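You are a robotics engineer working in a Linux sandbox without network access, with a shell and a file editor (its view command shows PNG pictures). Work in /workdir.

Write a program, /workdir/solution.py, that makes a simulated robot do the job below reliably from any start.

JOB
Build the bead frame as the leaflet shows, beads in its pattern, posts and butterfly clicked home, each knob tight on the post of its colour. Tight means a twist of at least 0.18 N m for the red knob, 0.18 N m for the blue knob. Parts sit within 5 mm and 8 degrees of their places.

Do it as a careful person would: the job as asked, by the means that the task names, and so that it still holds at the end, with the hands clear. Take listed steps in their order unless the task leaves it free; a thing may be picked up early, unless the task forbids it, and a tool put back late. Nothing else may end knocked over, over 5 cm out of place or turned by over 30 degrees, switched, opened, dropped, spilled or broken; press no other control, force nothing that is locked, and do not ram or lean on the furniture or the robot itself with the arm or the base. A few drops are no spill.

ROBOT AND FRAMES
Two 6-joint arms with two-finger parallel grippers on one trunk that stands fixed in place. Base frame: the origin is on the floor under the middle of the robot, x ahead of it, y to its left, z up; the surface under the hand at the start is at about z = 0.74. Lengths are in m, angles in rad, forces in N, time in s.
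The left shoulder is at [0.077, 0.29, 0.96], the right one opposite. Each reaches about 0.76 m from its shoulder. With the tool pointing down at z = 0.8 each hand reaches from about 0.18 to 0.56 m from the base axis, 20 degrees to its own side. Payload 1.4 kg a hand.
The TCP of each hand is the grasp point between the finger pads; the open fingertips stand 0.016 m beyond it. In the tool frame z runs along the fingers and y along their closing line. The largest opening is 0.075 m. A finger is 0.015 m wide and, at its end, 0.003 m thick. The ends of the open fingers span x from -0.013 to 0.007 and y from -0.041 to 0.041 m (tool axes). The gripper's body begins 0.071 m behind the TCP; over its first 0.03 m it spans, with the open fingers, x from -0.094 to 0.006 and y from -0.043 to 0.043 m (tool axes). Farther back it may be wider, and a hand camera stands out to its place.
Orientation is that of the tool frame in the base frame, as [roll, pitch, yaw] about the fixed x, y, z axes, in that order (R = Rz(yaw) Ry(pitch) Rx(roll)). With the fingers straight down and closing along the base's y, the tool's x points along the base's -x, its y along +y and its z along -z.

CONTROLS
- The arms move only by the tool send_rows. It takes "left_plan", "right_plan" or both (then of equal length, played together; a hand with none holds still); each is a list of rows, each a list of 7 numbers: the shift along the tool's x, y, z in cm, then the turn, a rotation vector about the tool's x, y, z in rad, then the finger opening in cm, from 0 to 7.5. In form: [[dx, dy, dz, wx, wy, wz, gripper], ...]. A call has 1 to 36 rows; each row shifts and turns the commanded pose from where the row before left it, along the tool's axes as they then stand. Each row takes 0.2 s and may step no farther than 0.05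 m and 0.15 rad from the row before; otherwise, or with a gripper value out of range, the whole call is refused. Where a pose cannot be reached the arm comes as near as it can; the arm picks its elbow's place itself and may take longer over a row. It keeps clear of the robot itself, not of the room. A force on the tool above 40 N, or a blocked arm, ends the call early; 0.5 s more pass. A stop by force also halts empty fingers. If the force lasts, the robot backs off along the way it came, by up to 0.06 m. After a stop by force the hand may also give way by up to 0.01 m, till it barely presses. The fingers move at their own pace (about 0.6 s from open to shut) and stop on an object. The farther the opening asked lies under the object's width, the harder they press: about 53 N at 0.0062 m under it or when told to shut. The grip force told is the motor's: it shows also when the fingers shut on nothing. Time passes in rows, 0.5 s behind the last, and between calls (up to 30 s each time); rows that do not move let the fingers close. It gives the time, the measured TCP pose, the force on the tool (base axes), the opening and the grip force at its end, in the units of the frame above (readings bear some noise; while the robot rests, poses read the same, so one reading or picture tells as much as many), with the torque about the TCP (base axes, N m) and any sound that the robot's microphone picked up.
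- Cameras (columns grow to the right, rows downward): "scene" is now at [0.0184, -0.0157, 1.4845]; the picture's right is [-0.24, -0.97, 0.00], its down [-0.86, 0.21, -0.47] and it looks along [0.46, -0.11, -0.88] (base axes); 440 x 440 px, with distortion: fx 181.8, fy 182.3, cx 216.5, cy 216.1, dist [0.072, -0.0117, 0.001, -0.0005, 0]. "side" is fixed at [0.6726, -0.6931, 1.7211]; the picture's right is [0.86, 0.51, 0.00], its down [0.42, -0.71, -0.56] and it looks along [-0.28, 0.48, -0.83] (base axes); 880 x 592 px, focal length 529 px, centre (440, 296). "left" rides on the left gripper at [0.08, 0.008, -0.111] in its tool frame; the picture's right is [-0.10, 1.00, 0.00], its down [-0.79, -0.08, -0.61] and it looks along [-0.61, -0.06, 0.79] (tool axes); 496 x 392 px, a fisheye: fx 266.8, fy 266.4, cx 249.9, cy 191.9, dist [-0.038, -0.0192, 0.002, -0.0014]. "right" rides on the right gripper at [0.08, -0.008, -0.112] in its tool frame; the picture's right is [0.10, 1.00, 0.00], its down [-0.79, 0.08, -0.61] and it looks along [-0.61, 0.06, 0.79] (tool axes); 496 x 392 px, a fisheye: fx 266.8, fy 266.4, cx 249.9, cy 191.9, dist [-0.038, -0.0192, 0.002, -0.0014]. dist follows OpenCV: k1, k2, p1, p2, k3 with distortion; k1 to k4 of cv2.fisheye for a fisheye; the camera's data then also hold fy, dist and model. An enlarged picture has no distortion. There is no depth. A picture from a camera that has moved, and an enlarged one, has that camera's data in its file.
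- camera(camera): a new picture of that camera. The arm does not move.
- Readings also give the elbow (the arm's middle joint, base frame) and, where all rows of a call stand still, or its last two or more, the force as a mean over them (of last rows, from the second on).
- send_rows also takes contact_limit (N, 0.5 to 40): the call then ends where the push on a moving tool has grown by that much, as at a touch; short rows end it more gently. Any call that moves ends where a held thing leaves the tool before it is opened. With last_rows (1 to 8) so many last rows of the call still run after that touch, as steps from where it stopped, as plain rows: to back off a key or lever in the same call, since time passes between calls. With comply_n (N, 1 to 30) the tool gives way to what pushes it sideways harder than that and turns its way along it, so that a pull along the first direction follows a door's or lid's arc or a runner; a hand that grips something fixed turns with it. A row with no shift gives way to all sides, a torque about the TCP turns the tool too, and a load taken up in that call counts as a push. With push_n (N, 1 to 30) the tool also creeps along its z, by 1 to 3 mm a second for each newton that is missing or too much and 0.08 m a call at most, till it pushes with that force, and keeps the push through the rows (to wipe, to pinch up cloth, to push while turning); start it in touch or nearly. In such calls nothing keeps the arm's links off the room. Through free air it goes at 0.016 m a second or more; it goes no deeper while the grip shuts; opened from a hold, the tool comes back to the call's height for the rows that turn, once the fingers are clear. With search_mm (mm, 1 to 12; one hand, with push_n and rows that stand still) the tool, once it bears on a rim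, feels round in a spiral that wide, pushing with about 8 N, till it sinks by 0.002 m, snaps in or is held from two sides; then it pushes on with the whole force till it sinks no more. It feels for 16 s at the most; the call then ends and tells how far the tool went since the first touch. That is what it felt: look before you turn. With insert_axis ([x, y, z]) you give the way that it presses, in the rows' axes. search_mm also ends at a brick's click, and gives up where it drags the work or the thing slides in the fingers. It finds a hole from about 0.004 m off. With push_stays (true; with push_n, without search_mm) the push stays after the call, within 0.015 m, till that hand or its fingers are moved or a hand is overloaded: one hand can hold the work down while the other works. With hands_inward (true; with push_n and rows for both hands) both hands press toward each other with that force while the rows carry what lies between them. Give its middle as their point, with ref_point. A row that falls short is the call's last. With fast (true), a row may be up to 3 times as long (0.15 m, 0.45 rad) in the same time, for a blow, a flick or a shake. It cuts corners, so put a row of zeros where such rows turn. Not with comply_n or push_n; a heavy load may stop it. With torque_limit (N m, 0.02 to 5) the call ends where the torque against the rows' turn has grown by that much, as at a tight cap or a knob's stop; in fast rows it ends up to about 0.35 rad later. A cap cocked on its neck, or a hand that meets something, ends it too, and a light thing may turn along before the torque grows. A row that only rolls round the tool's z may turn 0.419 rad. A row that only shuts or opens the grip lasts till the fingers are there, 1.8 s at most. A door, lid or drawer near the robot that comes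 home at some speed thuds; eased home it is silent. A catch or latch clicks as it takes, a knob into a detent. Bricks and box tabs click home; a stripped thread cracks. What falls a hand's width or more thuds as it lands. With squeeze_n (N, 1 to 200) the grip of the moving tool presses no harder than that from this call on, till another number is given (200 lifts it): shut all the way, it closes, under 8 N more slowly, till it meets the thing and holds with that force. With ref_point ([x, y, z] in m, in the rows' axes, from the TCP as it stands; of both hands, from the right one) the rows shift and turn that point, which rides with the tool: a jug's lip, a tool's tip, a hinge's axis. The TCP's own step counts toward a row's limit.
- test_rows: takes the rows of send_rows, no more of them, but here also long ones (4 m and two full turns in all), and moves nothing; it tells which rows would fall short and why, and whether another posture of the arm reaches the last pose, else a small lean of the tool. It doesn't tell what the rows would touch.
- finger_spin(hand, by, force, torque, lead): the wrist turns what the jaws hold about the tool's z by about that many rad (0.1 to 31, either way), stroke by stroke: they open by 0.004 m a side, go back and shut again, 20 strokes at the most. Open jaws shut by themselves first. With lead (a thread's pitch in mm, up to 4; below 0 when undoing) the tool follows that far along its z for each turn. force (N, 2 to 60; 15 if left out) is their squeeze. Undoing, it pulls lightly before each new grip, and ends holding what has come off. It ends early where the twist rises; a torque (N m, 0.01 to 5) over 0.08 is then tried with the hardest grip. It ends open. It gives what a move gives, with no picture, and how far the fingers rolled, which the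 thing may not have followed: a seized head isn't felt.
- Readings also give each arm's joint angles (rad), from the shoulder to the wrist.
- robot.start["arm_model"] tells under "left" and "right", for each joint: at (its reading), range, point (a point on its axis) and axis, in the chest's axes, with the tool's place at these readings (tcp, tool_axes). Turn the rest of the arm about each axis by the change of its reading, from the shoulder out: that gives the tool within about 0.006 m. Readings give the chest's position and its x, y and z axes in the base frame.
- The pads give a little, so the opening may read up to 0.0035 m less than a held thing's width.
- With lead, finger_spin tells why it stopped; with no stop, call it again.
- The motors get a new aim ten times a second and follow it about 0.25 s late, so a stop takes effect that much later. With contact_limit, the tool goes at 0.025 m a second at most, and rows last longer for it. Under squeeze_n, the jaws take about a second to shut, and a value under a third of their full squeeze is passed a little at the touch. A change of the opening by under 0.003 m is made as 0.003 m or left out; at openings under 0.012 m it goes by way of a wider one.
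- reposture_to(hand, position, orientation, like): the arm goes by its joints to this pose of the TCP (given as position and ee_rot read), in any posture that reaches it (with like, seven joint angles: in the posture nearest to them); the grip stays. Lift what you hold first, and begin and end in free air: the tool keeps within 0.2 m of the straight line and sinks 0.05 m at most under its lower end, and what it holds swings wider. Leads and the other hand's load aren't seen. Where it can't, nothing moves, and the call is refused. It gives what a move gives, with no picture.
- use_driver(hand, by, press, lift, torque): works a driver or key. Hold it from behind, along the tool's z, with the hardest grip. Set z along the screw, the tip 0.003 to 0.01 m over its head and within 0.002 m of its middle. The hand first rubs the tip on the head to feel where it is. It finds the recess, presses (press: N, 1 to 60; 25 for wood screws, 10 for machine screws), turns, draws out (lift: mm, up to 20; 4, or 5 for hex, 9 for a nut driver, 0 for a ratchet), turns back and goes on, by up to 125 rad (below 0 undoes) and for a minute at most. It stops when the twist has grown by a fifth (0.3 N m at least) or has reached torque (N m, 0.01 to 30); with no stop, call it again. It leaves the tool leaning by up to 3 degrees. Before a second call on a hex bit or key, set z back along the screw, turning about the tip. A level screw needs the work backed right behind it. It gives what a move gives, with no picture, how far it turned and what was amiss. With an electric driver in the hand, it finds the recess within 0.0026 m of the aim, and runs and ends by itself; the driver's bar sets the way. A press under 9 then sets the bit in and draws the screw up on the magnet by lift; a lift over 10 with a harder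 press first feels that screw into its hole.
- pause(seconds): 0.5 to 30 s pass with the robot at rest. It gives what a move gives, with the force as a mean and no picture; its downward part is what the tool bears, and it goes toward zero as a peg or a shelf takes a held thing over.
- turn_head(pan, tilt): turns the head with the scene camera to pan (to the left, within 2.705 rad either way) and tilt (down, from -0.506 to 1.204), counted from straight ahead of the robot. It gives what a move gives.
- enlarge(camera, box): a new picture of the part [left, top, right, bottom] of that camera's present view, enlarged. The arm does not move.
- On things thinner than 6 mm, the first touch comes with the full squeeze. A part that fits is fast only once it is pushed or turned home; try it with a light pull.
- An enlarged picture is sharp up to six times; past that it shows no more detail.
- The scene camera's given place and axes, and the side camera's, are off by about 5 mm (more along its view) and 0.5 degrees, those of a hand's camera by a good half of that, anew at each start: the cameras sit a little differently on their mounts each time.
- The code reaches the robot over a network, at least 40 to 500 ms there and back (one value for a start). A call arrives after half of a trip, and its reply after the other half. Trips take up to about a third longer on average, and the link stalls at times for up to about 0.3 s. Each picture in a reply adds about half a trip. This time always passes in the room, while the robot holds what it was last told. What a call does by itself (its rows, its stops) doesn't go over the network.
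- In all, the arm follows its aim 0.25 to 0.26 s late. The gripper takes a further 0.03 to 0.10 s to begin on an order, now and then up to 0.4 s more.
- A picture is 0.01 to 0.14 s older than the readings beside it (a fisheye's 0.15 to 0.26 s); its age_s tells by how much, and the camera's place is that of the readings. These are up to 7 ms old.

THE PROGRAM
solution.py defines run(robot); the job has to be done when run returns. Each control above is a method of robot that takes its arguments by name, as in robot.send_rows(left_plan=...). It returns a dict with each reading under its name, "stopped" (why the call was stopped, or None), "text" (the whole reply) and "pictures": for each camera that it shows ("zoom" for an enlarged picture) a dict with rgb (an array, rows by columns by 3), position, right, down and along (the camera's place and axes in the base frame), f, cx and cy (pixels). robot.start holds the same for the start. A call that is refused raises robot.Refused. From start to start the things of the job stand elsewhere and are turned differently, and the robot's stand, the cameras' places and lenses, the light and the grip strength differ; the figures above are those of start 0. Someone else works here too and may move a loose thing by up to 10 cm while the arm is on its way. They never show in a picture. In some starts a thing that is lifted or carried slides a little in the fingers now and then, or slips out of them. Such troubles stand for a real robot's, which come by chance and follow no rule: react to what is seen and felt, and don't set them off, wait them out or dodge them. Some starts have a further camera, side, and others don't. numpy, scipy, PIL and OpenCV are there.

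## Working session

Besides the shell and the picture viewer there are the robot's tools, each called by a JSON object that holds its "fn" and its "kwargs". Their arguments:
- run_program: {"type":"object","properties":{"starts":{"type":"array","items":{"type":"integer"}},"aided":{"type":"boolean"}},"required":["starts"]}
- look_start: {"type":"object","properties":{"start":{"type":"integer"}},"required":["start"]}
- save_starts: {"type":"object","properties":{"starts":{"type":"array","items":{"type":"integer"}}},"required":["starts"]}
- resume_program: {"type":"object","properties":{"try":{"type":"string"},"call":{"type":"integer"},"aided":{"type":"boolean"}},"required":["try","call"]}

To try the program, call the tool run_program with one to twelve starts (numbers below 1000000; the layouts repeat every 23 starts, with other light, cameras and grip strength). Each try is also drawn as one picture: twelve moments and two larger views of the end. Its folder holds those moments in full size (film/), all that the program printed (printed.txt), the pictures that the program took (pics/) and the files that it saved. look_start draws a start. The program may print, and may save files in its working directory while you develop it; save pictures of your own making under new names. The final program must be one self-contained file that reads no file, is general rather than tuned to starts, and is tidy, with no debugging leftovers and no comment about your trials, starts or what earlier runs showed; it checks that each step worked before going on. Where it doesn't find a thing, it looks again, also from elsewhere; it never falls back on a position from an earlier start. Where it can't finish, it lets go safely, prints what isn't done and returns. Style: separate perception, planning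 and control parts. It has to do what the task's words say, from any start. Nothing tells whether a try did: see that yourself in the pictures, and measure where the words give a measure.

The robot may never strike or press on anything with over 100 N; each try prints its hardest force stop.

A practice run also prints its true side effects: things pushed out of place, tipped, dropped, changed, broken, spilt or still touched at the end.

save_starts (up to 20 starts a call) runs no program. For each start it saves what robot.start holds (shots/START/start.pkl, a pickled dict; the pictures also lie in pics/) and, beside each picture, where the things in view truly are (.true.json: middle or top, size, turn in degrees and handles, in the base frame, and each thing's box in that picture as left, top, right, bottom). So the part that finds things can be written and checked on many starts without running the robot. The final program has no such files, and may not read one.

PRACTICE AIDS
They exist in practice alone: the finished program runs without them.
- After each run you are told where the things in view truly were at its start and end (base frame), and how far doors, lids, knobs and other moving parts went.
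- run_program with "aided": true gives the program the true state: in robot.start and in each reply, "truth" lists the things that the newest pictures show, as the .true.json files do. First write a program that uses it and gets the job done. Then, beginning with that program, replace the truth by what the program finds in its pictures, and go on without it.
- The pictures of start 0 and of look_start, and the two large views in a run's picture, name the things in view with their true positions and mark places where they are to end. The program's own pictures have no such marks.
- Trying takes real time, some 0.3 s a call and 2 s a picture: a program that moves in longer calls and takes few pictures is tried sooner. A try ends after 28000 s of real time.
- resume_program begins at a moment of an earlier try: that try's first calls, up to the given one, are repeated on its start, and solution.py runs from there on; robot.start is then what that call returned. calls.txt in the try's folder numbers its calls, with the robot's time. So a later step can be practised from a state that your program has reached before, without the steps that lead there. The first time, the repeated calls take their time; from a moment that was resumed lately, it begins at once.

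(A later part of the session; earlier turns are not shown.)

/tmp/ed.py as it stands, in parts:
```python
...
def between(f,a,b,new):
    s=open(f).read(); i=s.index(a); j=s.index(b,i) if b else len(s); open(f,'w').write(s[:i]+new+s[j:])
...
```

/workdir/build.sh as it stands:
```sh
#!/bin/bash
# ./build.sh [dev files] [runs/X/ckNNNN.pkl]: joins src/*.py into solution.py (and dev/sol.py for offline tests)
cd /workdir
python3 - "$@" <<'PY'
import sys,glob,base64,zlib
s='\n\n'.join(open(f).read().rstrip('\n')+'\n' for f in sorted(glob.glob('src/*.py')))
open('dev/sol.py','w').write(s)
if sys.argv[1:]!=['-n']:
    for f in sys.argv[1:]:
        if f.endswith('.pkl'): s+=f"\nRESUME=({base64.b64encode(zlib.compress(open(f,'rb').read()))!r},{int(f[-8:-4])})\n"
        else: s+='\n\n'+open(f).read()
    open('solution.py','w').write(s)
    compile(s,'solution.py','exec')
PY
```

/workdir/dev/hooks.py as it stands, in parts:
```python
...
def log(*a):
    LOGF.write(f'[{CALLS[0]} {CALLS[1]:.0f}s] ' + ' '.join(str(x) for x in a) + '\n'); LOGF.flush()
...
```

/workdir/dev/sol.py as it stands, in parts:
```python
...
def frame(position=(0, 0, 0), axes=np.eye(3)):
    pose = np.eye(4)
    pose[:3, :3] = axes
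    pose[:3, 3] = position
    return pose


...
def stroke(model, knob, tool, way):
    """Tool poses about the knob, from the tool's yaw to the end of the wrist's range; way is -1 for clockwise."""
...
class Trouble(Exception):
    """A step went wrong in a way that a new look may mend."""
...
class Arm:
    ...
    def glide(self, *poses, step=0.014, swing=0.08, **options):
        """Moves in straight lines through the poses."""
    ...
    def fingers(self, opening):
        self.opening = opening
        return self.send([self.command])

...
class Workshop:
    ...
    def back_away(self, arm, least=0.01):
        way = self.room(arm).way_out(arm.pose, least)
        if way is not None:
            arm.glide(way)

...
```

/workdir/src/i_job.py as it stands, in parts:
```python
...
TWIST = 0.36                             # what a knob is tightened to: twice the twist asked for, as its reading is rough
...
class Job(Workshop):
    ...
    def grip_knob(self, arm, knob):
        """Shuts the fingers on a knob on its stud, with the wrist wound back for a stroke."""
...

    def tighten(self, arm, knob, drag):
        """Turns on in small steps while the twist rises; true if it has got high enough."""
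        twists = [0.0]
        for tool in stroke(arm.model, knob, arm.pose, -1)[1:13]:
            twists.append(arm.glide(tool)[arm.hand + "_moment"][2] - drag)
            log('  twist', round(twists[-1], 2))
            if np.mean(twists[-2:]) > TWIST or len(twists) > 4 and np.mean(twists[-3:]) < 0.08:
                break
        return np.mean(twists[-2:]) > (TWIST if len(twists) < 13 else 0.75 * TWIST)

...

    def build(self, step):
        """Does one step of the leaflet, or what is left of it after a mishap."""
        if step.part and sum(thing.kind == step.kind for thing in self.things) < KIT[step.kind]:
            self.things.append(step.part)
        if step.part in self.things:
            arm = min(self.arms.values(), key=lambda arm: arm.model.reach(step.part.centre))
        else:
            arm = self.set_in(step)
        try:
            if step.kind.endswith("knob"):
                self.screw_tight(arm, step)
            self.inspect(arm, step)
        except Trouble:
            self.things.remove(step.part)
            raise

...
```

```bash
cd /workdir; PYTHONPATH=dev python3 - <<'E'
from ed import *
between(J,"    def tighten(self, arm, knob, drag):","    def build(self, step):",'''    def tighten(self, arm, tools, drag):
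        """Turns through a stroke in small steps; true as soon as the twist has got high enough."""
        twists = [0.0]
        for tool in tools[1:]:
            twists.append(arm.glide(tool, swing=0.14)[arm.hand + "_moment"][2] - drag)
            if np.mean(twists[-2:]) > TWIST:
                break
        log('  twists', np.round(twists, 2))
        return np.mean(twists[-2:]) > TWIST

    def screw_tight(self, arm, step):
        """Turns the knob down in long strokes, and from near its seat on in small steps till it is tight."""
        knob, drags, resists = step.part, [0.08], False
        for number in range(24):
            if number or arm.opening:
                self.grip_knob(arm, knob)
            height, tools = knob.seat[2, 3] - step.seat[2, 3], stroke(arm.model, knob, arm.pose, -1)[::2]
            log('  stroke', round(height * 1000, 2), resists, drags[-1])
            if height > 0.0035 and not resists:
                push = {"push_n": 3} if height > step.short - 0.002 else {}
                reply = arm.glide(*tools, swing=0.14, torque_limit=0.25, **push)
                drags.append(reply[arm.hand + "_moment"][2])
                resists = bool(reply["stopped"]) or drags[-1] > 0.22
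            elif self.tighten(arm, tools, np.clip(np.median(drags), 0.04, 0.15)):
                arm.fingers(0.050)
                self.back_away(arm, 0.03)
                knob.seat = frame(step.seat[:3, 3], knob.seat[:3, :3])
                return
            else:
                resists = False
        raise Trouble(f"the {knob.kind} does not get tight")

''')
s=open('build.sh').read()
s=s.replace("if sys.argv[1:]!=['-n']:","if not sys.argv[1:]: s=''.join(l for l in s.splitlines(True) if not l.lstrip().startswith('log('))\nif sys.argv[1:]!=['-n']:")
open('build.sh','w').write(s)
E
cat dev/ed.py; grep -n "def between" -A3 dev/ed.py; ./build.sh dev/hooks.py; sed -n '/def tighten/,/def build/p' src/i_job.py | tail -5
```

```text
def sub(f,a,b,n=1):
    s=open(f).read(); assert s.count(a)>=1,(f,a); open(f,'w').write(s.replace(a,b,n))
def between(f,a,b,new):
    s=open(f).read(); i=s.index(a); j=s.index(b,i) if b else len(s); open(f,'w').write(s[:i]+new+s[j:])
A,B,C,D,E,P,G,H,J=['/workdir/src/'+n+'.py' for n in 'a_geometry b_parts c_robot d_vision e_survey f_planning g_control h_workshop i_job'.split()]
3:def between(f,a,b,new):
4-    s=open(f).read(); i=s.index(a); j=s.index(b,i) if b else len(s); open(f,'w').write(s[:i]+new+s[j:])
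5-A,B,C,D,E,P,G,H,J=['/workdir/src/'+n+'.py' for n in 'a_geometry b_parts c_robot d_vision e_survey f_planning g_control h_workshop i_job'.split()]
            else:
                resists = False
        raise Trouble(f"the {knob.kind} does not get tight")

    def build(self, step):
```

{"fn": "run_program", "kwargs": {"starts": [0,2,3,4], "aided": true}}

```text
start 0: the program ran to its end; ended at 1762 s after 1378 calls; force stops 0; side effects: none; picture: runs/031_start0/film.png
truly, at the start (base frame, m): frame base middle [0.468, -0.183, 0.762], turned -91.0 degrees; wooden rod middle [0.537, 0.181, 0.827], turned 177.0 degrees; wooden rod middle [0.534, 0.116, 0.827], turned 177.0 degrees; wooden rod middle [0.531, 0.051, 0.827], turned 177.0 degrees; ball bead middle [0.288, -0.102, 0.757], turned -140.0 degrees; ball bead middle [0.399, 0.05, 0.757], turned -10.0 degrees; ball bead middle [0.624, 0.166, 0.757], turned -168.0 degrees; cube bead middle [0.289, 0.246, 0.757], turned -87.0 degrees; cube bead middle [0.319, 0.364, 0.757], turned 53.0 degrees; cube bead middle [0.502, 0.268, 0.757], turned -24.0 degrees; drum bead middle [0.478, 0.343, 0.757], turned -124.0 degrees; drum bead middle [0.228, 0.032, 0.757], turned 132.0 degrees; drum bead middle [0.369, 0.294, 0.757], turned 169.0 degrees; top rail middle [0.247, -0.426, 0.754], turned -82.0 degrees; red post middle [0.524, -0.452, 0.843], turned -101.0 degrees; red knob middle [0.352, -0.306, 0.75], turned 63.0 degrees
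truly, at the end (base frame, m): frame base middle [0.295, -0.004, 0.762], turned -85.0 degrees; wooden rod middle [0.29, 0.06, 0.842], turned 57.0 degrees; wooden rod middle [0.295, -0.003, 0.842], turned 43.0 degrees; wooden rod middle [0.3, -0.067, 0.842], turned 43.0 degrees; ball bead middle [0.294, -0.003, 0.836], turned -47.0 degrees; ball bead middle [0.301, -0.068, 0.871], turned -17.0 degrees; ball bead middle [0.29, 0.06, 0.801], turned 127.0 degrees; cube bead middle [0.29, 0.061, 0.871], turned -176.0 degrees; cube bead middle [0.3, -0.068, 0.836], turned 5.0 degrees; cube bead middle [0.295, -0.003, 0.801], turned -174.0 degrees; drum bead middle [0.296, -0.003, 0.871], turned -107.0 degrees; drum bead middle [0.29, 0.061, 0.836], turned 151.0 degrees; drum bead middle [0.3, -0.067, 0.801], turned 91.0 degrees; top rail middle [0.295, -0.003, 0.926], turned 95.0 degrees; red post middle [0.284, 0.131, 0.858], turned 4.0 degrees; red knob middle [0.284, 0.131, 0.951], turned -150.0 degrees
The bead frame is built.

start 2: the program ran to its end; ended at 2080 s after 1611 calls; force stops 0; side effects: bf butterfly is still touched; picture: runs/031_start2/film.png
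truly, at the start (base frame, m): frame base middle [0.397, -0.229, 0.762], turned -3.0 degrees; wooden rod middle [0.515, 0.044, 0.827], turned -170.0 degrees; wooden rod middle [0.526, -0.02, 0.827], turned -170.0 degrees; wooden rod middle [0.537, -0.084, 0.827], turned -170.0 degrees; ball bead middle [0.323, -0.059, 0.757], turned -130.0 degrees; ball bead middle [0.241, -0.101, 0.757], turned -122.0 degrees; ball bead middle [0.425, 0.229, 0.757], turned -168.0 degrees; cube bead middle [0.254, 0.199, 0.757], turned -141.0 degrees; cube bead middle [0.563, 0.207, 0.757], turned 59.0 degrees; cube bead middle [0.43, 0.056, 0.757], turned -93.0 degrees; drum bead middle [0.421, 0.116, 0.757], turned 86.0 degrees; drum bead middle [0.317, 0.091, 0.757], turned -46.0 degrees; drum bead middle [0.343, 0.193, 0.757], turned -90.0 degrees; top rail middle [0.288, -0.575, 0.754], turned -73.0 degrees; red post middle [0.429, -0.578, 0.843], turned -75.0 degrees; red knob middle [0.48, -0.386, 0.75], turned 78.0 degrees
truly, at the end (base frame, m): frame base middle [0.382, -0.298, 0.762], turned -91.0 degrees; wooden rod middle [0.38, -0.362, 0.842], turned -157.0 degrees; wooden rod middle [0.381, -0.298, 0.842], turned 168.0 degrees; wooden rod middle [0.383, -0.234, 0.842], turned -176.0 degrees; ball bead middle [0.38, -0.298, 0.836], turned 21.0 degrees; ball bead middle [0.379, -0.362, 0.871], turned -101.0 degrees; ball bead middle [0.382, -0.235, 0.801], turned 78.0 degrees; cube bead middle [0.381, -0.362, 0.836], turned 90.0 degrees; cube bead middle [0.382, -0.235, 0.871], turned 0.0 degrees; cube bead middle [0.38, -0.298, 0.801], turned 178.0 degrees; drum bead middle [0.379, -0.361, 0.801], turned 166.0 degrees; drum bead middle [0.382, -0.299, 0.871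], turned -133.0 degrees; drum bead middle [0.383, -0.235, 0.836], turned 166.0 degrees; top rail middle [0.381, -0.297, 0.926], turned -91.0 degrees; red post middle [0.384, -0.163, 0.858], turned 89.0 degrees; red knob middle [0.384, -0.163, 0.951], turned 42.0 degrees
Giving up: the same step has failed again and again.
Not built in: butterfly.

start 3: the program ran to its end; ended at 591 s after 564 calls; force stops 0; side effects: bf rod1 is still touched; picture: runs/031_start3/film.png
truly, at the start (base frame, m): frame base middle [0.488, -0.017, 0.762], turned 98.0 degrees; wooden rod middle [0.668, 0.381, 0.827], turned -153.0 degrees; wooden rod middle [0.697, 0.324, 0.827], turned -153.0 degrees; wooden rod middle [0.727, 0.266, 0.827], turned -153.0 degrees; ball bead middle [0.326, 0.005, 0.757], turned -149.0 degrees; ball bead middle [0.451, 0.473, 0.757], turned 8.0 degrees; ball bead middle [0.435, 0.389, 0.757], turned 85.0 degrees; cube bead middle [0.52, 0.416, 0.757], turned 6.0 degrees; cube bead middle [0.351, 0.266, 0.757], turned 168.0 degrees; cube bead middle [0.3, -0.088, 0.757], turned -104.0 degrees; drum bead middle [0.298, 0.173, 0.757], turned -86.0 degrees; drum bead middle [0.414, 0.302, 0.757], turned -174.0 degrees; drum bead middle [0.379, 0.497, 0.757], turned -129.0 degrees; top rail middle [0.345, -0.296, 0.754], turned -91.0 degrees; red post middle [0.555, -0.284, 0.843], turned -106.0 degrees; red knob middle [0.267, -0.169, 0.75], turned 67.0 degrees
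truly, at the end (base frame, m): frame base middle [0.33, 0.022, 0.762], turned 90.0 degrees; wooden rod middle [0.33, -0.042, 0.842], turned 163.0 degrees; wooden rod middle [0.287, 0.391, 1.009], turned -107.0 degrees; wooden rod middle [0.717, 0.266, 0.827], turned -152.0 degrees; ball bead middle [0.499, 0.297, 0.757], turned -79.0 degrees; ball bead middle [0.451, 0.473, 0.757], turned 8.0 degrees; ball bead middle [0.435, 0.389, 0.757], turned 85.0 degrees; cube bead middle [0.52, 0.416, 0.757], turned 6.0 degrees; cube bead middle [0.351, 0.266, 0.757], turned 168.0 degrees; cube bead middle [0.359, 0.416, 0.757], turned 90.0 degrees; drum bead middle [0.418, -0.356, 0.757], turned 12.0 degrees; drum bead middle [0.414, 0.302, 0.757], turned -174.0 degrees; drum bead middle [0.379, 0.497, 0.757], turned -129.0 degrees; top rail middle [0.34, -0.376, 0.754], turned -90.0 degrees; red post middle [0.442, -0.435, 0.843], turned -112.0 degrees; red knob middle [0.378, -0.473, 0.75], turned -179.0 degrees
Giving up: the same step has failed again and again.
Not built in: rod, rod, ball, cube, drum, drum, ball, cube, cube, drum, ball, red post, blue post, rail, red knob, blue knob, butterfly.

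start 4: the program ran to its end; ended at 616 s after 400 calls; force stops 0; side effects: none; picture: runs/031_start4/film.png
truly, at the start (base frame, m): frame base middle [0.51, -0.037, 0.762], turned 104.0 degrees; wooden rod middle [0.544, 0.338, 0.827], turned 174.0 degrees; wooden rod middle [0.537, 0.274, 0.827], turned 174.0 degrees; wooden rod middle [0.529, 0.209, 0.827], turned 174.0 degrees; ball bead middle [0.277, 0.05, 0.757], turned -77.0 degrees; ball bead middle [0.399, 0.215, 0.757], turned -15.0 degrees; ball bead middle [0.311, 0.293, 0.757], turned -34.0 degrees; cube bead middle [0.285, 0.115, 0.757], turned 180.0 degrees; cube bead middle [0.415, 0.307, 0.757], turned -39.0 degrees; cube bead middle [0.305, -0.021, 0.757], turned 146.0 degrees; drum bead middle [0.547, 0.484, 0.757], turned 35.0 degrees; drum bead middle [0.447, 0.442, 0.757], turned -147.0 degrees; drum bead middle [0.757, 0.368, 0.757], turned -14.0 degrees; top rail middle [0.35, -0.389, 0.754], turned 91.0 degrees; red post middle [0.55, -0.282, 0.843], turned -83.0 degrees; red knob middle [0.465, -0.509, 0.75], turned -15.0 degrees
truly, at the end (base frame, m): frame base middle [0.32, -0.012, 0.762], turned 90.0 degrees; wooden rod middle [0.32, 0.052, 0.842], turned -107.0 degrees; wooden rod middle [0.32, -0.012, 0.842], turned -146.0 degrees; wooden rod middle [0.32, -0.076, 0.842], turned 105.0 degrees; ball bead middle [0.437, -0.336, 0.757], turned 46.0 degrees; ball bead middle [0.399, 0.215, 0.757], turned -15.0 degrees; ball bead middle [0.32, -0.076, 0.801], turned -154.0 degrees; cube bead middle [0.378, 0.398, 0.757], turned -150.0 degrees; cube bead middle [0.415, 0.307, 0.757], turned -39.0 degrees; cube bead middle [0.436, -0.261, 0.757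], turned 120.0 degrees; drum bead middle [0.547, 0.484, 0.757], turned 35.0 degrees; drum bead middle [0.447, 0.442, 0.757], turned -147.0 degrees; drum bead middle [0.757, 0.368, 0.757], turned -14.0 degrees; top rail middle [0.35, -0.389, 0.754], turned 91.0 degrees; red post middle [0.55, -0.282, 0.843], turned -83.0 degrees; red knob middle [0.465, -0.509, 0.75], turned -15.0 degrees
Giving up: the same step has failed again and again.
Not built in: cube, drum, drum, ball, cube, cube, drum, ball, red post, blue post, rail, red knob, blue knob, butterfly.
```

```bash
cd /workdir; cat > dev/lg.sh <<'E'
#!/bin/bash
# lg.sh RUN [from [to]]: condensed log
awk -F'[][ ]' -v a=${2:-0} -v b=${3:-99999} '$2>=a && $2<=b' runs/$1/log.txt | grep -v "${X:-  fit\|refine\|  miss\|  bear\|CHECKPOINT\|empty_hand\| take \|hover\|release\|  click\|stroke\|twists}" | cut -c1-${W:-210}
E
chmod +x dev/lg.sh; dev/lg.sh 031_start0 | grep -v truth; echo; dev/lg.sh 031_start2 | grep -v truth | tail -62
```

```text
[18 18s] calibrate 
[52 92s] look_again
[61 99s]   gone [] new [] missing [] base [ 0.4674 -0.1819] -90.7
[61 99s] set_up_base
[61 99s]   plan left drum [0.228 0.033 0.758] slant 0 cost 4.0 to [0.44 0.22 0.74]
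[73 121s] put_down left 
[83 133s]   plan right ball [ 0.287 -0.101  0.758] slant 0 cost 4.0 to [ 0.34 -0.52  0.74]
[95 159s] put_down right 
[104 170s]   plan right base [ 0.467 -0.182  0.762] slant 0 cost 0.0 to [0.28  0.005 0.74 ]
[122 191s] put_down right 
[137 203s] calibrate 
[156 258s] BUILD 0 rod
[156 258s]   plan left rod [0.535 0.181 0.827] slant 15 cost 0.1 to [0.28  0.066 0.761]
[200 308s] RESULT rod (1.0 -1.5 -0.2 | 0.0 0.0 0.0)
[200 308s] BUILD 1 rod
[200 308s]   plan left rod [0.532 0.118 0.827] slant 20 cost 0.2 to [0.281 0.002 0.761]
[249 355s] RESULT rod (0.5 0.5 -0.5 | 0.0 0.0 0.0)
[249 355s] BUILD 2 rod
[249 355s]   plan left rod [0.529 0.051 0.827] slant 25 cost 0.4 to [ 0.28  -0.062  0.761]
[293 399s] RESULT rod (-0.1 -0.0 -0.4 | 0.0 0.0 0.0)
[293 399s] BUILD 3 ball
[293 399s]   plan left ball [0.622 0.167 0.758] slant 25 cost 2.7 to [0.28  0.065 0.785]
[327 436s] RESULT ball (-0.5 -0.2 0.3 | 0.0 0.0 0.0)
[327 436s] BUILD 4 cube
[327 436s]   plan left cube [0.502 0.269 0.758] slant 10 cost 2.4 to [0.281 0.001 0.783]
[365 480s] RESULT cube (0.3 0.3 -0.6 | 0.0 0.0 0.0)
[365 480s] BUILD 5 drum
[365 480s]   plan left drum [0.368 0.295 0.758] slant 15 cost 2.5 to [ 0.282 -0.063  0.784]
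[366 484s] PRINT Trouble: there is no clear way for the left arm.
[366 484s] recover
[367 487s] look_again
[376 494s]   gone [] new [] missing [] base [0.2804 0.0015] -89.6
[376 494s] BUILD 5 drum
[376 494s]   plan left drum [0.368 0.295 0.758] slant 15 cost 2.5 to [ 0.281 -0.063  0.784]
[407 534s] RESULT drum (-0.2 1.2 -1.8 | 0.0 0.0 0.0)
[407 534s] BUILD 6 drum
[407 534s]   plan left drum [0.435 0.218 0.757] slant 10 cost 1.6 to [0.28  0.066 0.82 ]
[444 575s] RESULT drum (-0.9 -0.2 -1.4 | 0.0 0.0 0.0)
[444 575s] BUILD 7 ball
[444 575s]   plan right ball [ 0.343 -0.519  0.757] slant 10 cost 2.3 to [0.281 0.002 0.818]
[479 622s] RESULT ball (-1.1 -0.0 -0.2 | 0.0 0.0 0.0)
[479 622s] BUILD 8 cube
[479 622s]   plan left cube [0.319 0.365 0.757] slant 15 cost 1.9 to [ 0.281 -0.062  0.82 ]
[514 665s] RESULT cube (-1.1 -0.1 -0.4 | 0.0 0.0 0.0)
[514 665s] BUILD 9 cube
[514 665s]   plan left cube [0.289 0.248 0.757] slant 5 cost 1.1 to [0.28  0.066 0.856]
[550 706s] RESULT cube (-0.2 1.4 1.0 | 0.0 0.0 0.0)
[550 706s] BUILD 10 drum
[550 706s]   plan left drum [0.477 0.343 0.758] slant 10 cost 1.4 to [0.281 0.003 0.853]
[584 744s] RESULT drum (1.9 -0.7 -3.7 | 0.0 0.0 0.0)
[584 744s] BUILD 11 ball
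[584 744s]   plan right ball [0.399 0.051 0.758] slant 0 cost 2.3 to [ 0.281 -0.061  0.855]
[629 793s] RESULT ball (0.7 -1.5 1.0 | 0.0 0.0 0.0)
[629 793s] BUILD 12 red post
[629 793s]   plan right red post [ 0.524 -0.452  0.842] slant 20 cost 0.2 to [0.28  0.136 0.761]
[659 833s]   call send_rows right {'push_n': 17} F [1.8, 0.7, 15.2] w 0.0253 heard: snap
[668 838s] RESULT red post (0.0 -0.7 0.8 | 0.0 0.0 0.0)
[668 838s] BUILD 13 blue post
[668 838s]   plan right blue post [ 0.512 -0.514  0.842] slant 20 cost 0.2 to [ 0.28  -0.134  0.764]
[703 881s]   call send_rows right {'push_n': 17} F [0.5, -0.2, 18.3] w 0.0253 heard: snap
[714 886s] RESULT blue post (0.1 -0.5 0.4 | 0.0 0.0 0.0)
[714 886s] BUILD 14 rail
[714 886s]   plan right rail [ 0.246 -0.426  0.754] slant 15 cost 2.2 to [0.281 0.    0.913]
[732 910s]   call send_rows right {} F [-1.2, 0.2, -1.7] w 0.0 stopped in row 5 (right hand): the held thing left the tool; the commanded pose is now the measured one
[732 910s] PRINT Trouble: the rail has slipped out of the right hand.
[732 910s] recover
[734 912s] look_again
[743 916s]   gone [] new [('rail', [0.259, -0.428, 0.754], 0, np.float64(0.75))] missing [] base [0.2799 0.0014] -89.7
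[743 916s] BUILD 14 rail
[743 916s]   plan right rail [ 0.259 -0.428  0.754] slant 15 cost 1.8 to [0.28  0.001 0.911]
[792 974s] RESULT rail (-0.1 -0.5 0.6 | 0.0 0.0 0.0)
[792 974s] BUILD 15 red knob
[792 974s]   plan right red knob [ 0.351 -0.305  0.75 ] slant 0 cost 1.9 to [ 0.4  -0.04  0.74]
[805 992s] put_down right 
[815 1002s]   plan left red knob [ 0.401 -0.041  0.751] slant 0 cost 2.8 to [0.282 0.134 0.941]
[860 1075s]   call send_rows left {'torque_limit': 0.25, 'push_n': 3} F [3.0, -0.8, 3.8] w 0.0315 stopped in row 12 (left hand): the torque grew by the amount asked; the commanded pose is now the measured one
[1071 1349s] RESULT red knob (-1.9 0.5 1.9 | 0.0 0.0 0.0)
[1071 1349s] BUILD 16 blue knob
[1071 1349s]   plan right blue knob [ 0.352 -0.447  0.75 ] slant 0 cost 2.4 to [ 0.281 -0.132  0.937]
[1102 1389s]   call send_rows right {'torque_limit': 0.25, 'push_n': 3} F [-3.6, -1.5, -2.3] w 0.0329 stopped in row 3 (right hand): the torque grew by the amount asked; the commanded pose is now the measured o
[1330 1698s] RESULT blue knob (0.5 -2.0 -4.8 | 0.0 0.0 0.0)
[1330 1698s] BUILD 17 butterfly
[1330 1698s]   plan right butterfly [ 0.496 -0.592  0.788] slant 20 cost 0.2 to [ 0.296 -0.003  0.925]
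[1370 1749s]   call send_rows right {'push_n': 22} F [-2.3, -3.4, 20.1] w 0.0129 heard: snap
[1377 1753s] RESULT butterfly (-0.1 1.6 -2.3 | 0.0 0.0 0.0)
[1378 1762s] PRINT The bead frame is built.
[1378 1762s] real 1675 cpu 151

[664 861s] recover
[665 863s] look_again
[674 867s]   gone [] new [] missing [] base [ 0.3695 -0.2959] -89.9
[674 867s] BUILD 13 blue post
[674 867s]   plan right blue post [ 0.447 -0.643  0.84 ] slant 30 cost 0.5 to [ 0.37  -0.431  0.762]
[717 920s]   call send_rows right {'push_n': 17} F [0.0, 3.6, 15.8] w 0.0255 heard: snap
[726 926s] RESULT blue post (-0.1 -1.0 0.9 | 0.0 0.0 0.0)
[726 926s] BUILD 14 rail
[726 926s]   plan right rail [ 0.289 -0.574  0.754] slant 0 cost 1.2 to [ 0.369 -0.297  0.91 ]
[779 980s] RESULT rail (-0.1 0.3 0.6 | 0.0 0.0 0.0)
[779 980s] BUILD 15 red knob
[779 980s]   plan right red knob [ 0.479 -0.385  0.75 ] slant 0 cost 2.5 to [ 0.369 -0.16   0.94 ]
[817 1025s] LEARNED [ 0.0092 -0.0904 -0.1761]
[836 1043s] LEARNED [ 0.0106 -0.1054 -0.2051]
[855 1061s] LEARNED [ 0.0384 -0.3653 -0.7005]
[874 1079s] LEARNED [ 0.0132 -0.1424 -0.2799]
[892 1096s] LEARNED [-0.0016  0.004   0.0006]
[896 1100s] PRINT Trouble: the red knob does not go in.
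[896 1100s] recover
[897 1102s] look_again
[906 1105s]   gone [('butterfly', [0.465, -0.717, 0.788])] new [] missing ['butterfly'] base [ 0.3692 -0.2954] -89.9
[906 1105s] BUILD 15 red knob
[957 1203s]   call send_rows right {'torque_limit': 0.25, 'push_n': 3} F [3.6, 2.1, 2.8] w 0.0315 stopped in row 26 (right hand): the torque grew by the amount asked; the commanded pose is now the measured one
[1116 1439s] RESULT red knob (0.5 -3.0 1.6 | 0.0 0.0 0.0)
[1116 1439s] BUILD 16 blue knob
[1116 1439s]   plan right blue knob [ 0.566 -0.568  0.75 ] slant 20 cost 3.4 to [ 0.3  -0.54  0.74]
[1129 1459s] put_down right 
[1140 1471s]   plan right blue knob [ 0.3   -0.541  0.751] slant 0 cost 2.3 to [ 0.37  -0.421  0.939]
[1181 1531s]   call send_rows right {'torque_limit': 0.25, 'push_n': 3} F [-4.5, 3.0, 0.6] w 0.0315 stopped in row 21 (right hand): the torque grew by the amount asked; the commanded pose is now the measured on
[1422 1868s] RESULT blue knob (-1.3 -0.8 0.7 | 0.0 0.0 0.0)
[1422 1868s] BUILD 17 butterfly
[1422 1868s] PRINT Trouble: no butterfly can be brought to its place.
[1422 1868s] recover
[1423 1872s] look_again
[1432 1876s]   gone [] new [('butterfly', [0.465, -0.716, 0.788], 0, np.float64(0.86))] missing [] base [ 0.3813 -0.2989] -91.5
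[1432 1876s] BUILD 17 butterfly
[1432 1876s]   plan right butterfly [ 0.465 -0.716  0.788] slant 45 cost 2.5 to [ 0.381 -0.299  0.925]
[1470 1928s] PRINT Trouble: the butterfly has not clicked home.
[1470 1928s] recover
[1471 1929s] look_again
[1480 1932s]   gone [] new [] missing [] base [ 0.3805 -0.2978] -91.4
[1480 1932s] BUILD 17 butterfly
[1512 1972s] PRINT Trouble: the butterfly has not clicked home.
[1512 1972s] recover
[1513 1973s] look_again
[1522 1976s]   gone [] new [] missing [] base [ 0.3811 -0.2979] -91.4
[1522 1976s] BUILD 17 butterfly
[1551 2015s] PRINT Trouble: the butterfly has not clicked home.
[1551 2015s] recover
[1552 2016s] look_again
[1561 2019s]   gone [] new [] missing [] base [ 0.3813 -0.2977] -91.4
[1561 2019s] BUILD 17 butterfly
[1596 2064s] PRINT Trouble: the butterfly has not clicked home.
[1596 2064s] recover
[1597 2065s] look_again
[1606 2068s]   gone [] new [] missing [] base [ 0.3813 -0.2978] -91.4
[1606 2068s] BUILD 17 butterfly
[1609 2068s] PRINT Trouble: there is no place to put the butterfly.
[1609 2068s] PRINT Giving up: the same step has failed again and again.
[1610 2068s] PRINT Trouble: there is no place to put the butterfly.
[1611 2080s] PRINT Not built in: butterfly.
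[1611 2080s] real 2056 cpu 206
```

```bash
cd /workdir; dev/lg.sh 031_start2 0 664 | grep -v "BUILD\|RESULT\|plan \|truth" ; X="CHECKP" dev/lg.sh 031_start2 779 836 | grep -v truth; echo ...; X="CHECKP" dev/lg.sh 031_start2 1432 1471 | grep -v truth;  X="CHECKP" dev/lg.sh 031_start2 906 1116 | grep "miss\|bear\|stroke\|twists"
```

```text
[18 16s] calibrate 
[51 97s] look_again
[60 103s]   gone [] new [] missing ['blue post'] base [ 0.3961 -0.229 ] -2.7
[60 103s] set_up_base
[77 130s] put_down right 
[93 143s] calibrate 
[441 581s] PRINT Trouble: there is no clear way for the right arm.
[441 581s] recover
[442 583s] look_again
[451 587s]   gone [] new [('blue post', [0.452, -0.65, 0.842], 0, np.float64(0.76))] missing [] base [ 0.3684 -0.295 ] -89.9
[654 847s]   call send_rows right {'push_n': 17} F [2.2, 1.1, 18.7] w 0.0255 heard: snap
[664 861s] PRINT Trouble: the blue post is not where it was seen.
[664 861s] recover
[779 980s]   refine rail 3 (-0.2 0.1 -0.2 | 0.1 -0.0 -0.1) sup 0.98 n 231 z 0.9121
[779 980s] RESULT rail (-0.1 0.3 0.6 | 0.0 0.0 0.0)
[779 980s] BUILD 15 red knob
[779 980s] empty_hand
[779 980s]   plan right red knob [ 0.479 -0.385  0.75 ] slant 0 cost 2.5 to [ 0.369 -0.16   0.94 ]
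[779 980s] take right
[783 990s]   fit red knob (-0.6 -1.1 -0.4 | -0.0 0.0 2.2) sup 0.99 n 78.0
[786 992s]   fit red knob (-0.1 -0.0 -0.7 | 0.0 0.1 2.3) sup 0.96 n 77.0
[792 1000s] hover right red knob
[794 1003s]   fit red knob (-0.7 0.2 -0.6 | 0.3 0.3 0.5) sup 0.89 n 57.0
[795 1003s]   fit base (1.7 -0.9 -1.1 | 0.4 -0.0 0.1) sup 0.89 n 166.0
[797 1003s]   refine base 2 (-0.3 0.5 0.6 | 0.1 0.1 -0.0) sup 0.94 n 432 z 0.7395
[802 1009s]   refine base 2 (-0.8 0.7 -0.3 | 0.0 0.2 0.0) sup 0.95 n 446 z 0.7392
[802 1009s]   miss (-1.2 -0.1 25.2 | -0.3 -0.6 -0.0)
[806 1012s]   refine base 2 (-0.4 -0.3 0.1 | -0.0 0.1 -0.1) sup 0.98 n 446 z 0.7393
[807 1012s]   fit red knob (-1.0 -0.5 -0.1 | -0.0 -0.1 0.0) sup 0.90 n 20.0
[807 1012s]   miss (-2.3 -1.0 22.3 | -0.3 -0.5 -0.1)
[811 1016s]   refine base 2 (0.3 -0.6 -0.2 | 0.1 0.0 -0.1) sup 0.98 n 439 z 0.7391
[811 1016s]   miss (-1.0 0.8 19.7 | -0.2 -0.1 -0.2)
[815 1019s]   refine base 2 (0.0 0.1 -0.1 | 0.0 -0.1 0.0) sup 0.98 n 428 z 0.7389
[815 1019s]   miss (-0.1 -0.1 19.7 | -0.1 -0.1 -0.3)
[816 1023s]   bear (-0.3 1.2 11.6 | 0.0 0.0 0.0)
[817 1025s]   bear (-0.3 1.3 11.3 | 0.0 0.0 0.0)
[817 1025s] LEARNED [ 0.0092 -0.0904 -0.1761]
[820 1026s]   fit red knob (-0.3 -0.7 -0.2 | 0.0 -0.1 -0.0) sup 0.82 n 22.0
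[825 1030s]   refine base 2 (0.1 0.3 0.5 | -0.1 -0.0 0.1) sup 0.96 n 448 z 0.7394
[825 1030s]   miss (-0.4 -0.3 25.2 | 0.2 0.0 -0.3)
[829 1033s]   refine base 2 (0.1 0.4 -0.6 | -0.0 0.1 0.2) sup 0.96 n 444 z 0.7388
[830 1033s]   fit red knob (-0.3 -0.6 0.2 | -0.0 -0.1 0.1) sup 0.90 n 20.0
[830 1033s]   miss (-0.5 -1.1 24.1 | -0.1 0.1 -0.2)
[834 1037s]   refine base 2 (-0.0 0.0 0.1 | -0.0 -0.0 -0.0) sup 0.98 n 439 z 0.7389
[834 1037s]   miss (0.1 -0.5 21.2 | -0.1 0.1 -0.1)
[835 1041s]   bear (0.6 0.1 11.4 | 0.0 0.0 0.0)
[836 1043s]   bear (0.6 0.3 11.5 | 0.0 0.0 0.0)
[836 1043s] LEARNED [ 0.0106 -0.1054 -0.2051]
...
[1432 1876s]   fit base (1.6 1.7 0.6 | 0.0 0.1 -0.1) sup 0.79 n 612.0
[1432 1876s]   gone [] new [('butterfly', [0.465, -0.716, 0.788], 0, np.float64(0.86))] missing [] base [ 0.3813 -0.2989] -91.5
[1432 1876s] BUILD 17 butterfly
[1432 1876s] empty_hand
[1432 1876s]   plan right butterfly [ 0.465 -0.716  0.788] slant 45 cost 2.5 to [ 0.381 -0.299  0.925]
[1432 1876s] take right
[1436 1888s]   fit butterfly (-1.1 -0.8 -1.5 | -0.2 -0.0 1.1) sup 0.63 n 187.2
[1436 1888s]   fit butterfly (-1.3 -1.1 -1.5 | -0.5 0.1 0.7) sup 0.64 n 188.2
[1439 1890s]   fit butterfly (0.6 0.5 -0.3 | -0.0 -0.0 -0.2) sup 0.67 n 180.8
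[1439 1890s]   fit butterfly (0.7 0.4 -0.3 | -0.1 -0.1 -0.4) sup 0.66 n 182.4
[1445 1899s] hover right butterfly
[1448 1903s]   fit butterfly (-0.8 -0.0 1.1 | -0.1 0.6 0.0) sup 0.71 n 154.6
[1448 1903s]   fit butterfly (-1.0 -0.1 1.1 | -0.2 0.9 0.0) sup 0.69 n 155.6
[1448 1903s]   fit butterfly (-1.0 -0.1 1.1 | -0.2 0.9 0.0) sup 0.69 n 155.6
[1449 1903s]   fit base (-2.3 0.9 0.1 | -0.1 0.1 0.1) sup 0.93 n 114.0
[1452 1903s]   refine base 3 (-1.8 -0.5 -0.3 | -0.1 0.6 -0.3) sup 0.91 n 375 z 0.7399
[1459 1910s]   refine base 4 (0.8 0.5 0.0 | 0.1 -0.2 0.3) sup 0.89 n 423 z 0.7399
[1459 1910s]   miss (0.1 0.4 27.7 | -0.2 0.2 -0.5)
[1464 1915s]   refine base 3 (-0.1 -0.8 0.1 | -0.0 -0.0 -0.3) sup 0.85 n 327 z 0.7399
[1465 1915s]   fit butterfly (0.1 0.3 0.4 | -0.1 0.4 0.0) sup 0.69 n 154.8
[1465 1915s]   fit butterfly (-0.0 0.3 0.4 | -0.1 0.7 0.0) sup 0.68 n 154.8
[1465 1915s]   fit butterfly (-0.1 0.3 0.4 | -0.1 0.8 0.1) sup 0.66 n 156.6
[1465 1915s]   miss (0.5 0.2 24.4 | 0.1 0.5 -0.3)
[1466 1921s]   bear (3.4 -0.1 -1.6 | 0.0 0.0 0.0)
[1467 1923s]   bear (3.9 0.1 -1.7 | 0.0 0.0 0.0)
[1468 1925s]   click 12 (13.0 -0.0 -1.8 | 0.0 0.0 0.0)
[1470 1928s] PRINT Trouble: the butterfly has not clicked home.
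[1470 1928s] recover
[1471 1929s] look_again
[906 1105s]   gone [('butterfly', [0.465, -0.717, 0.788])] new [] missing ['butterfly'] base [ 0.3692 -0.2954] -89.9
[919 1122s]   miss (-1.6 0.2 26.5 | -0.2 -0.2 0.5)
[924 1125s]   miss (-0.7 -0.4 23.2 | -0.0 -0.3 0.2)
[928 1129s]   miss (-1.0 0.0 19.9 | -0.1 -0.1 -0.1)
[932 1132s]   miss (-0.3 0.2 19.2 | -0.1 -0.2 -0.1)
[933 1136s]   bear (-0.2 0.6 11.1 | 0.0 0.0 0.0)
[934 1138s]   bear (-0.1 1.3 6.9 | 0.0 0.0 0.0)
[935 1139s]   bear (-0.1 1.5 6.8 | 0.0 0.0 0.0)
[935 1139s]   stroke 7.5 False 0.08
[942 1154s]   stroke 8.57 False -0.11
[949 1174s]   stroke 8.3 False 0.07
[956 1195s]   stroke 7.19 False 0.05
[963 1214s]   stroke 6.74 True -0.02
[995 1247s]   twists [ 0.    0.05  0.04  0.04  0.04  0.06  0.    0.08  0.04  0.    0.    0.05  0.04  0.06  0.03 -0.03  0.02  0.03  0.03  0.06  0.04  0.03  0.02  0.06  0.06  0.02  0.    0.09  0.02  0.04  0.03  0
[1001 1259s]   stroke 6.2 False -0.02
[1008 1278s]   stroke 5.38 False 0.12
[1015 1298s]   stroke 4.82 False 0.11
[1022 1318s]   stroke 3.77 False 0.12
[1029 1338s]   stroke 3.0 False 0.07
[1061 1371s]   twists [ 0.    0.01 -0.01  0.    0.   -0.01  0.    0.02  0.    0.03  0.03 -0.02 -0.03 -0.02  0.04  0.02  0.03  0.03  0.03  0.01  0.02  0.    0.03 -0.01 -0.01  0.04  0.01  0.04  0.03  0.01  0.02  
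[1067 1384s]   stroke 2.34 False 0.07
[1100 1419s]   twists [ 0.    0.03  0.    0.    0.06 -0.01  0.03  0.01  0.03  0.02  0.02  0.02  0.05  0.04  0.02  0.05  0.08 -0.01  0.02  0.06 -0.01  0.03 -0.01  0.04  0.01  0.03  0.03 -0.05  0.    0.03  0.01  
[1106 1431s]   stroke 1.66 False 0.07
[1111 1436s]   twists [0.   0.09 0.16 0.21 0.33 0.45]
```

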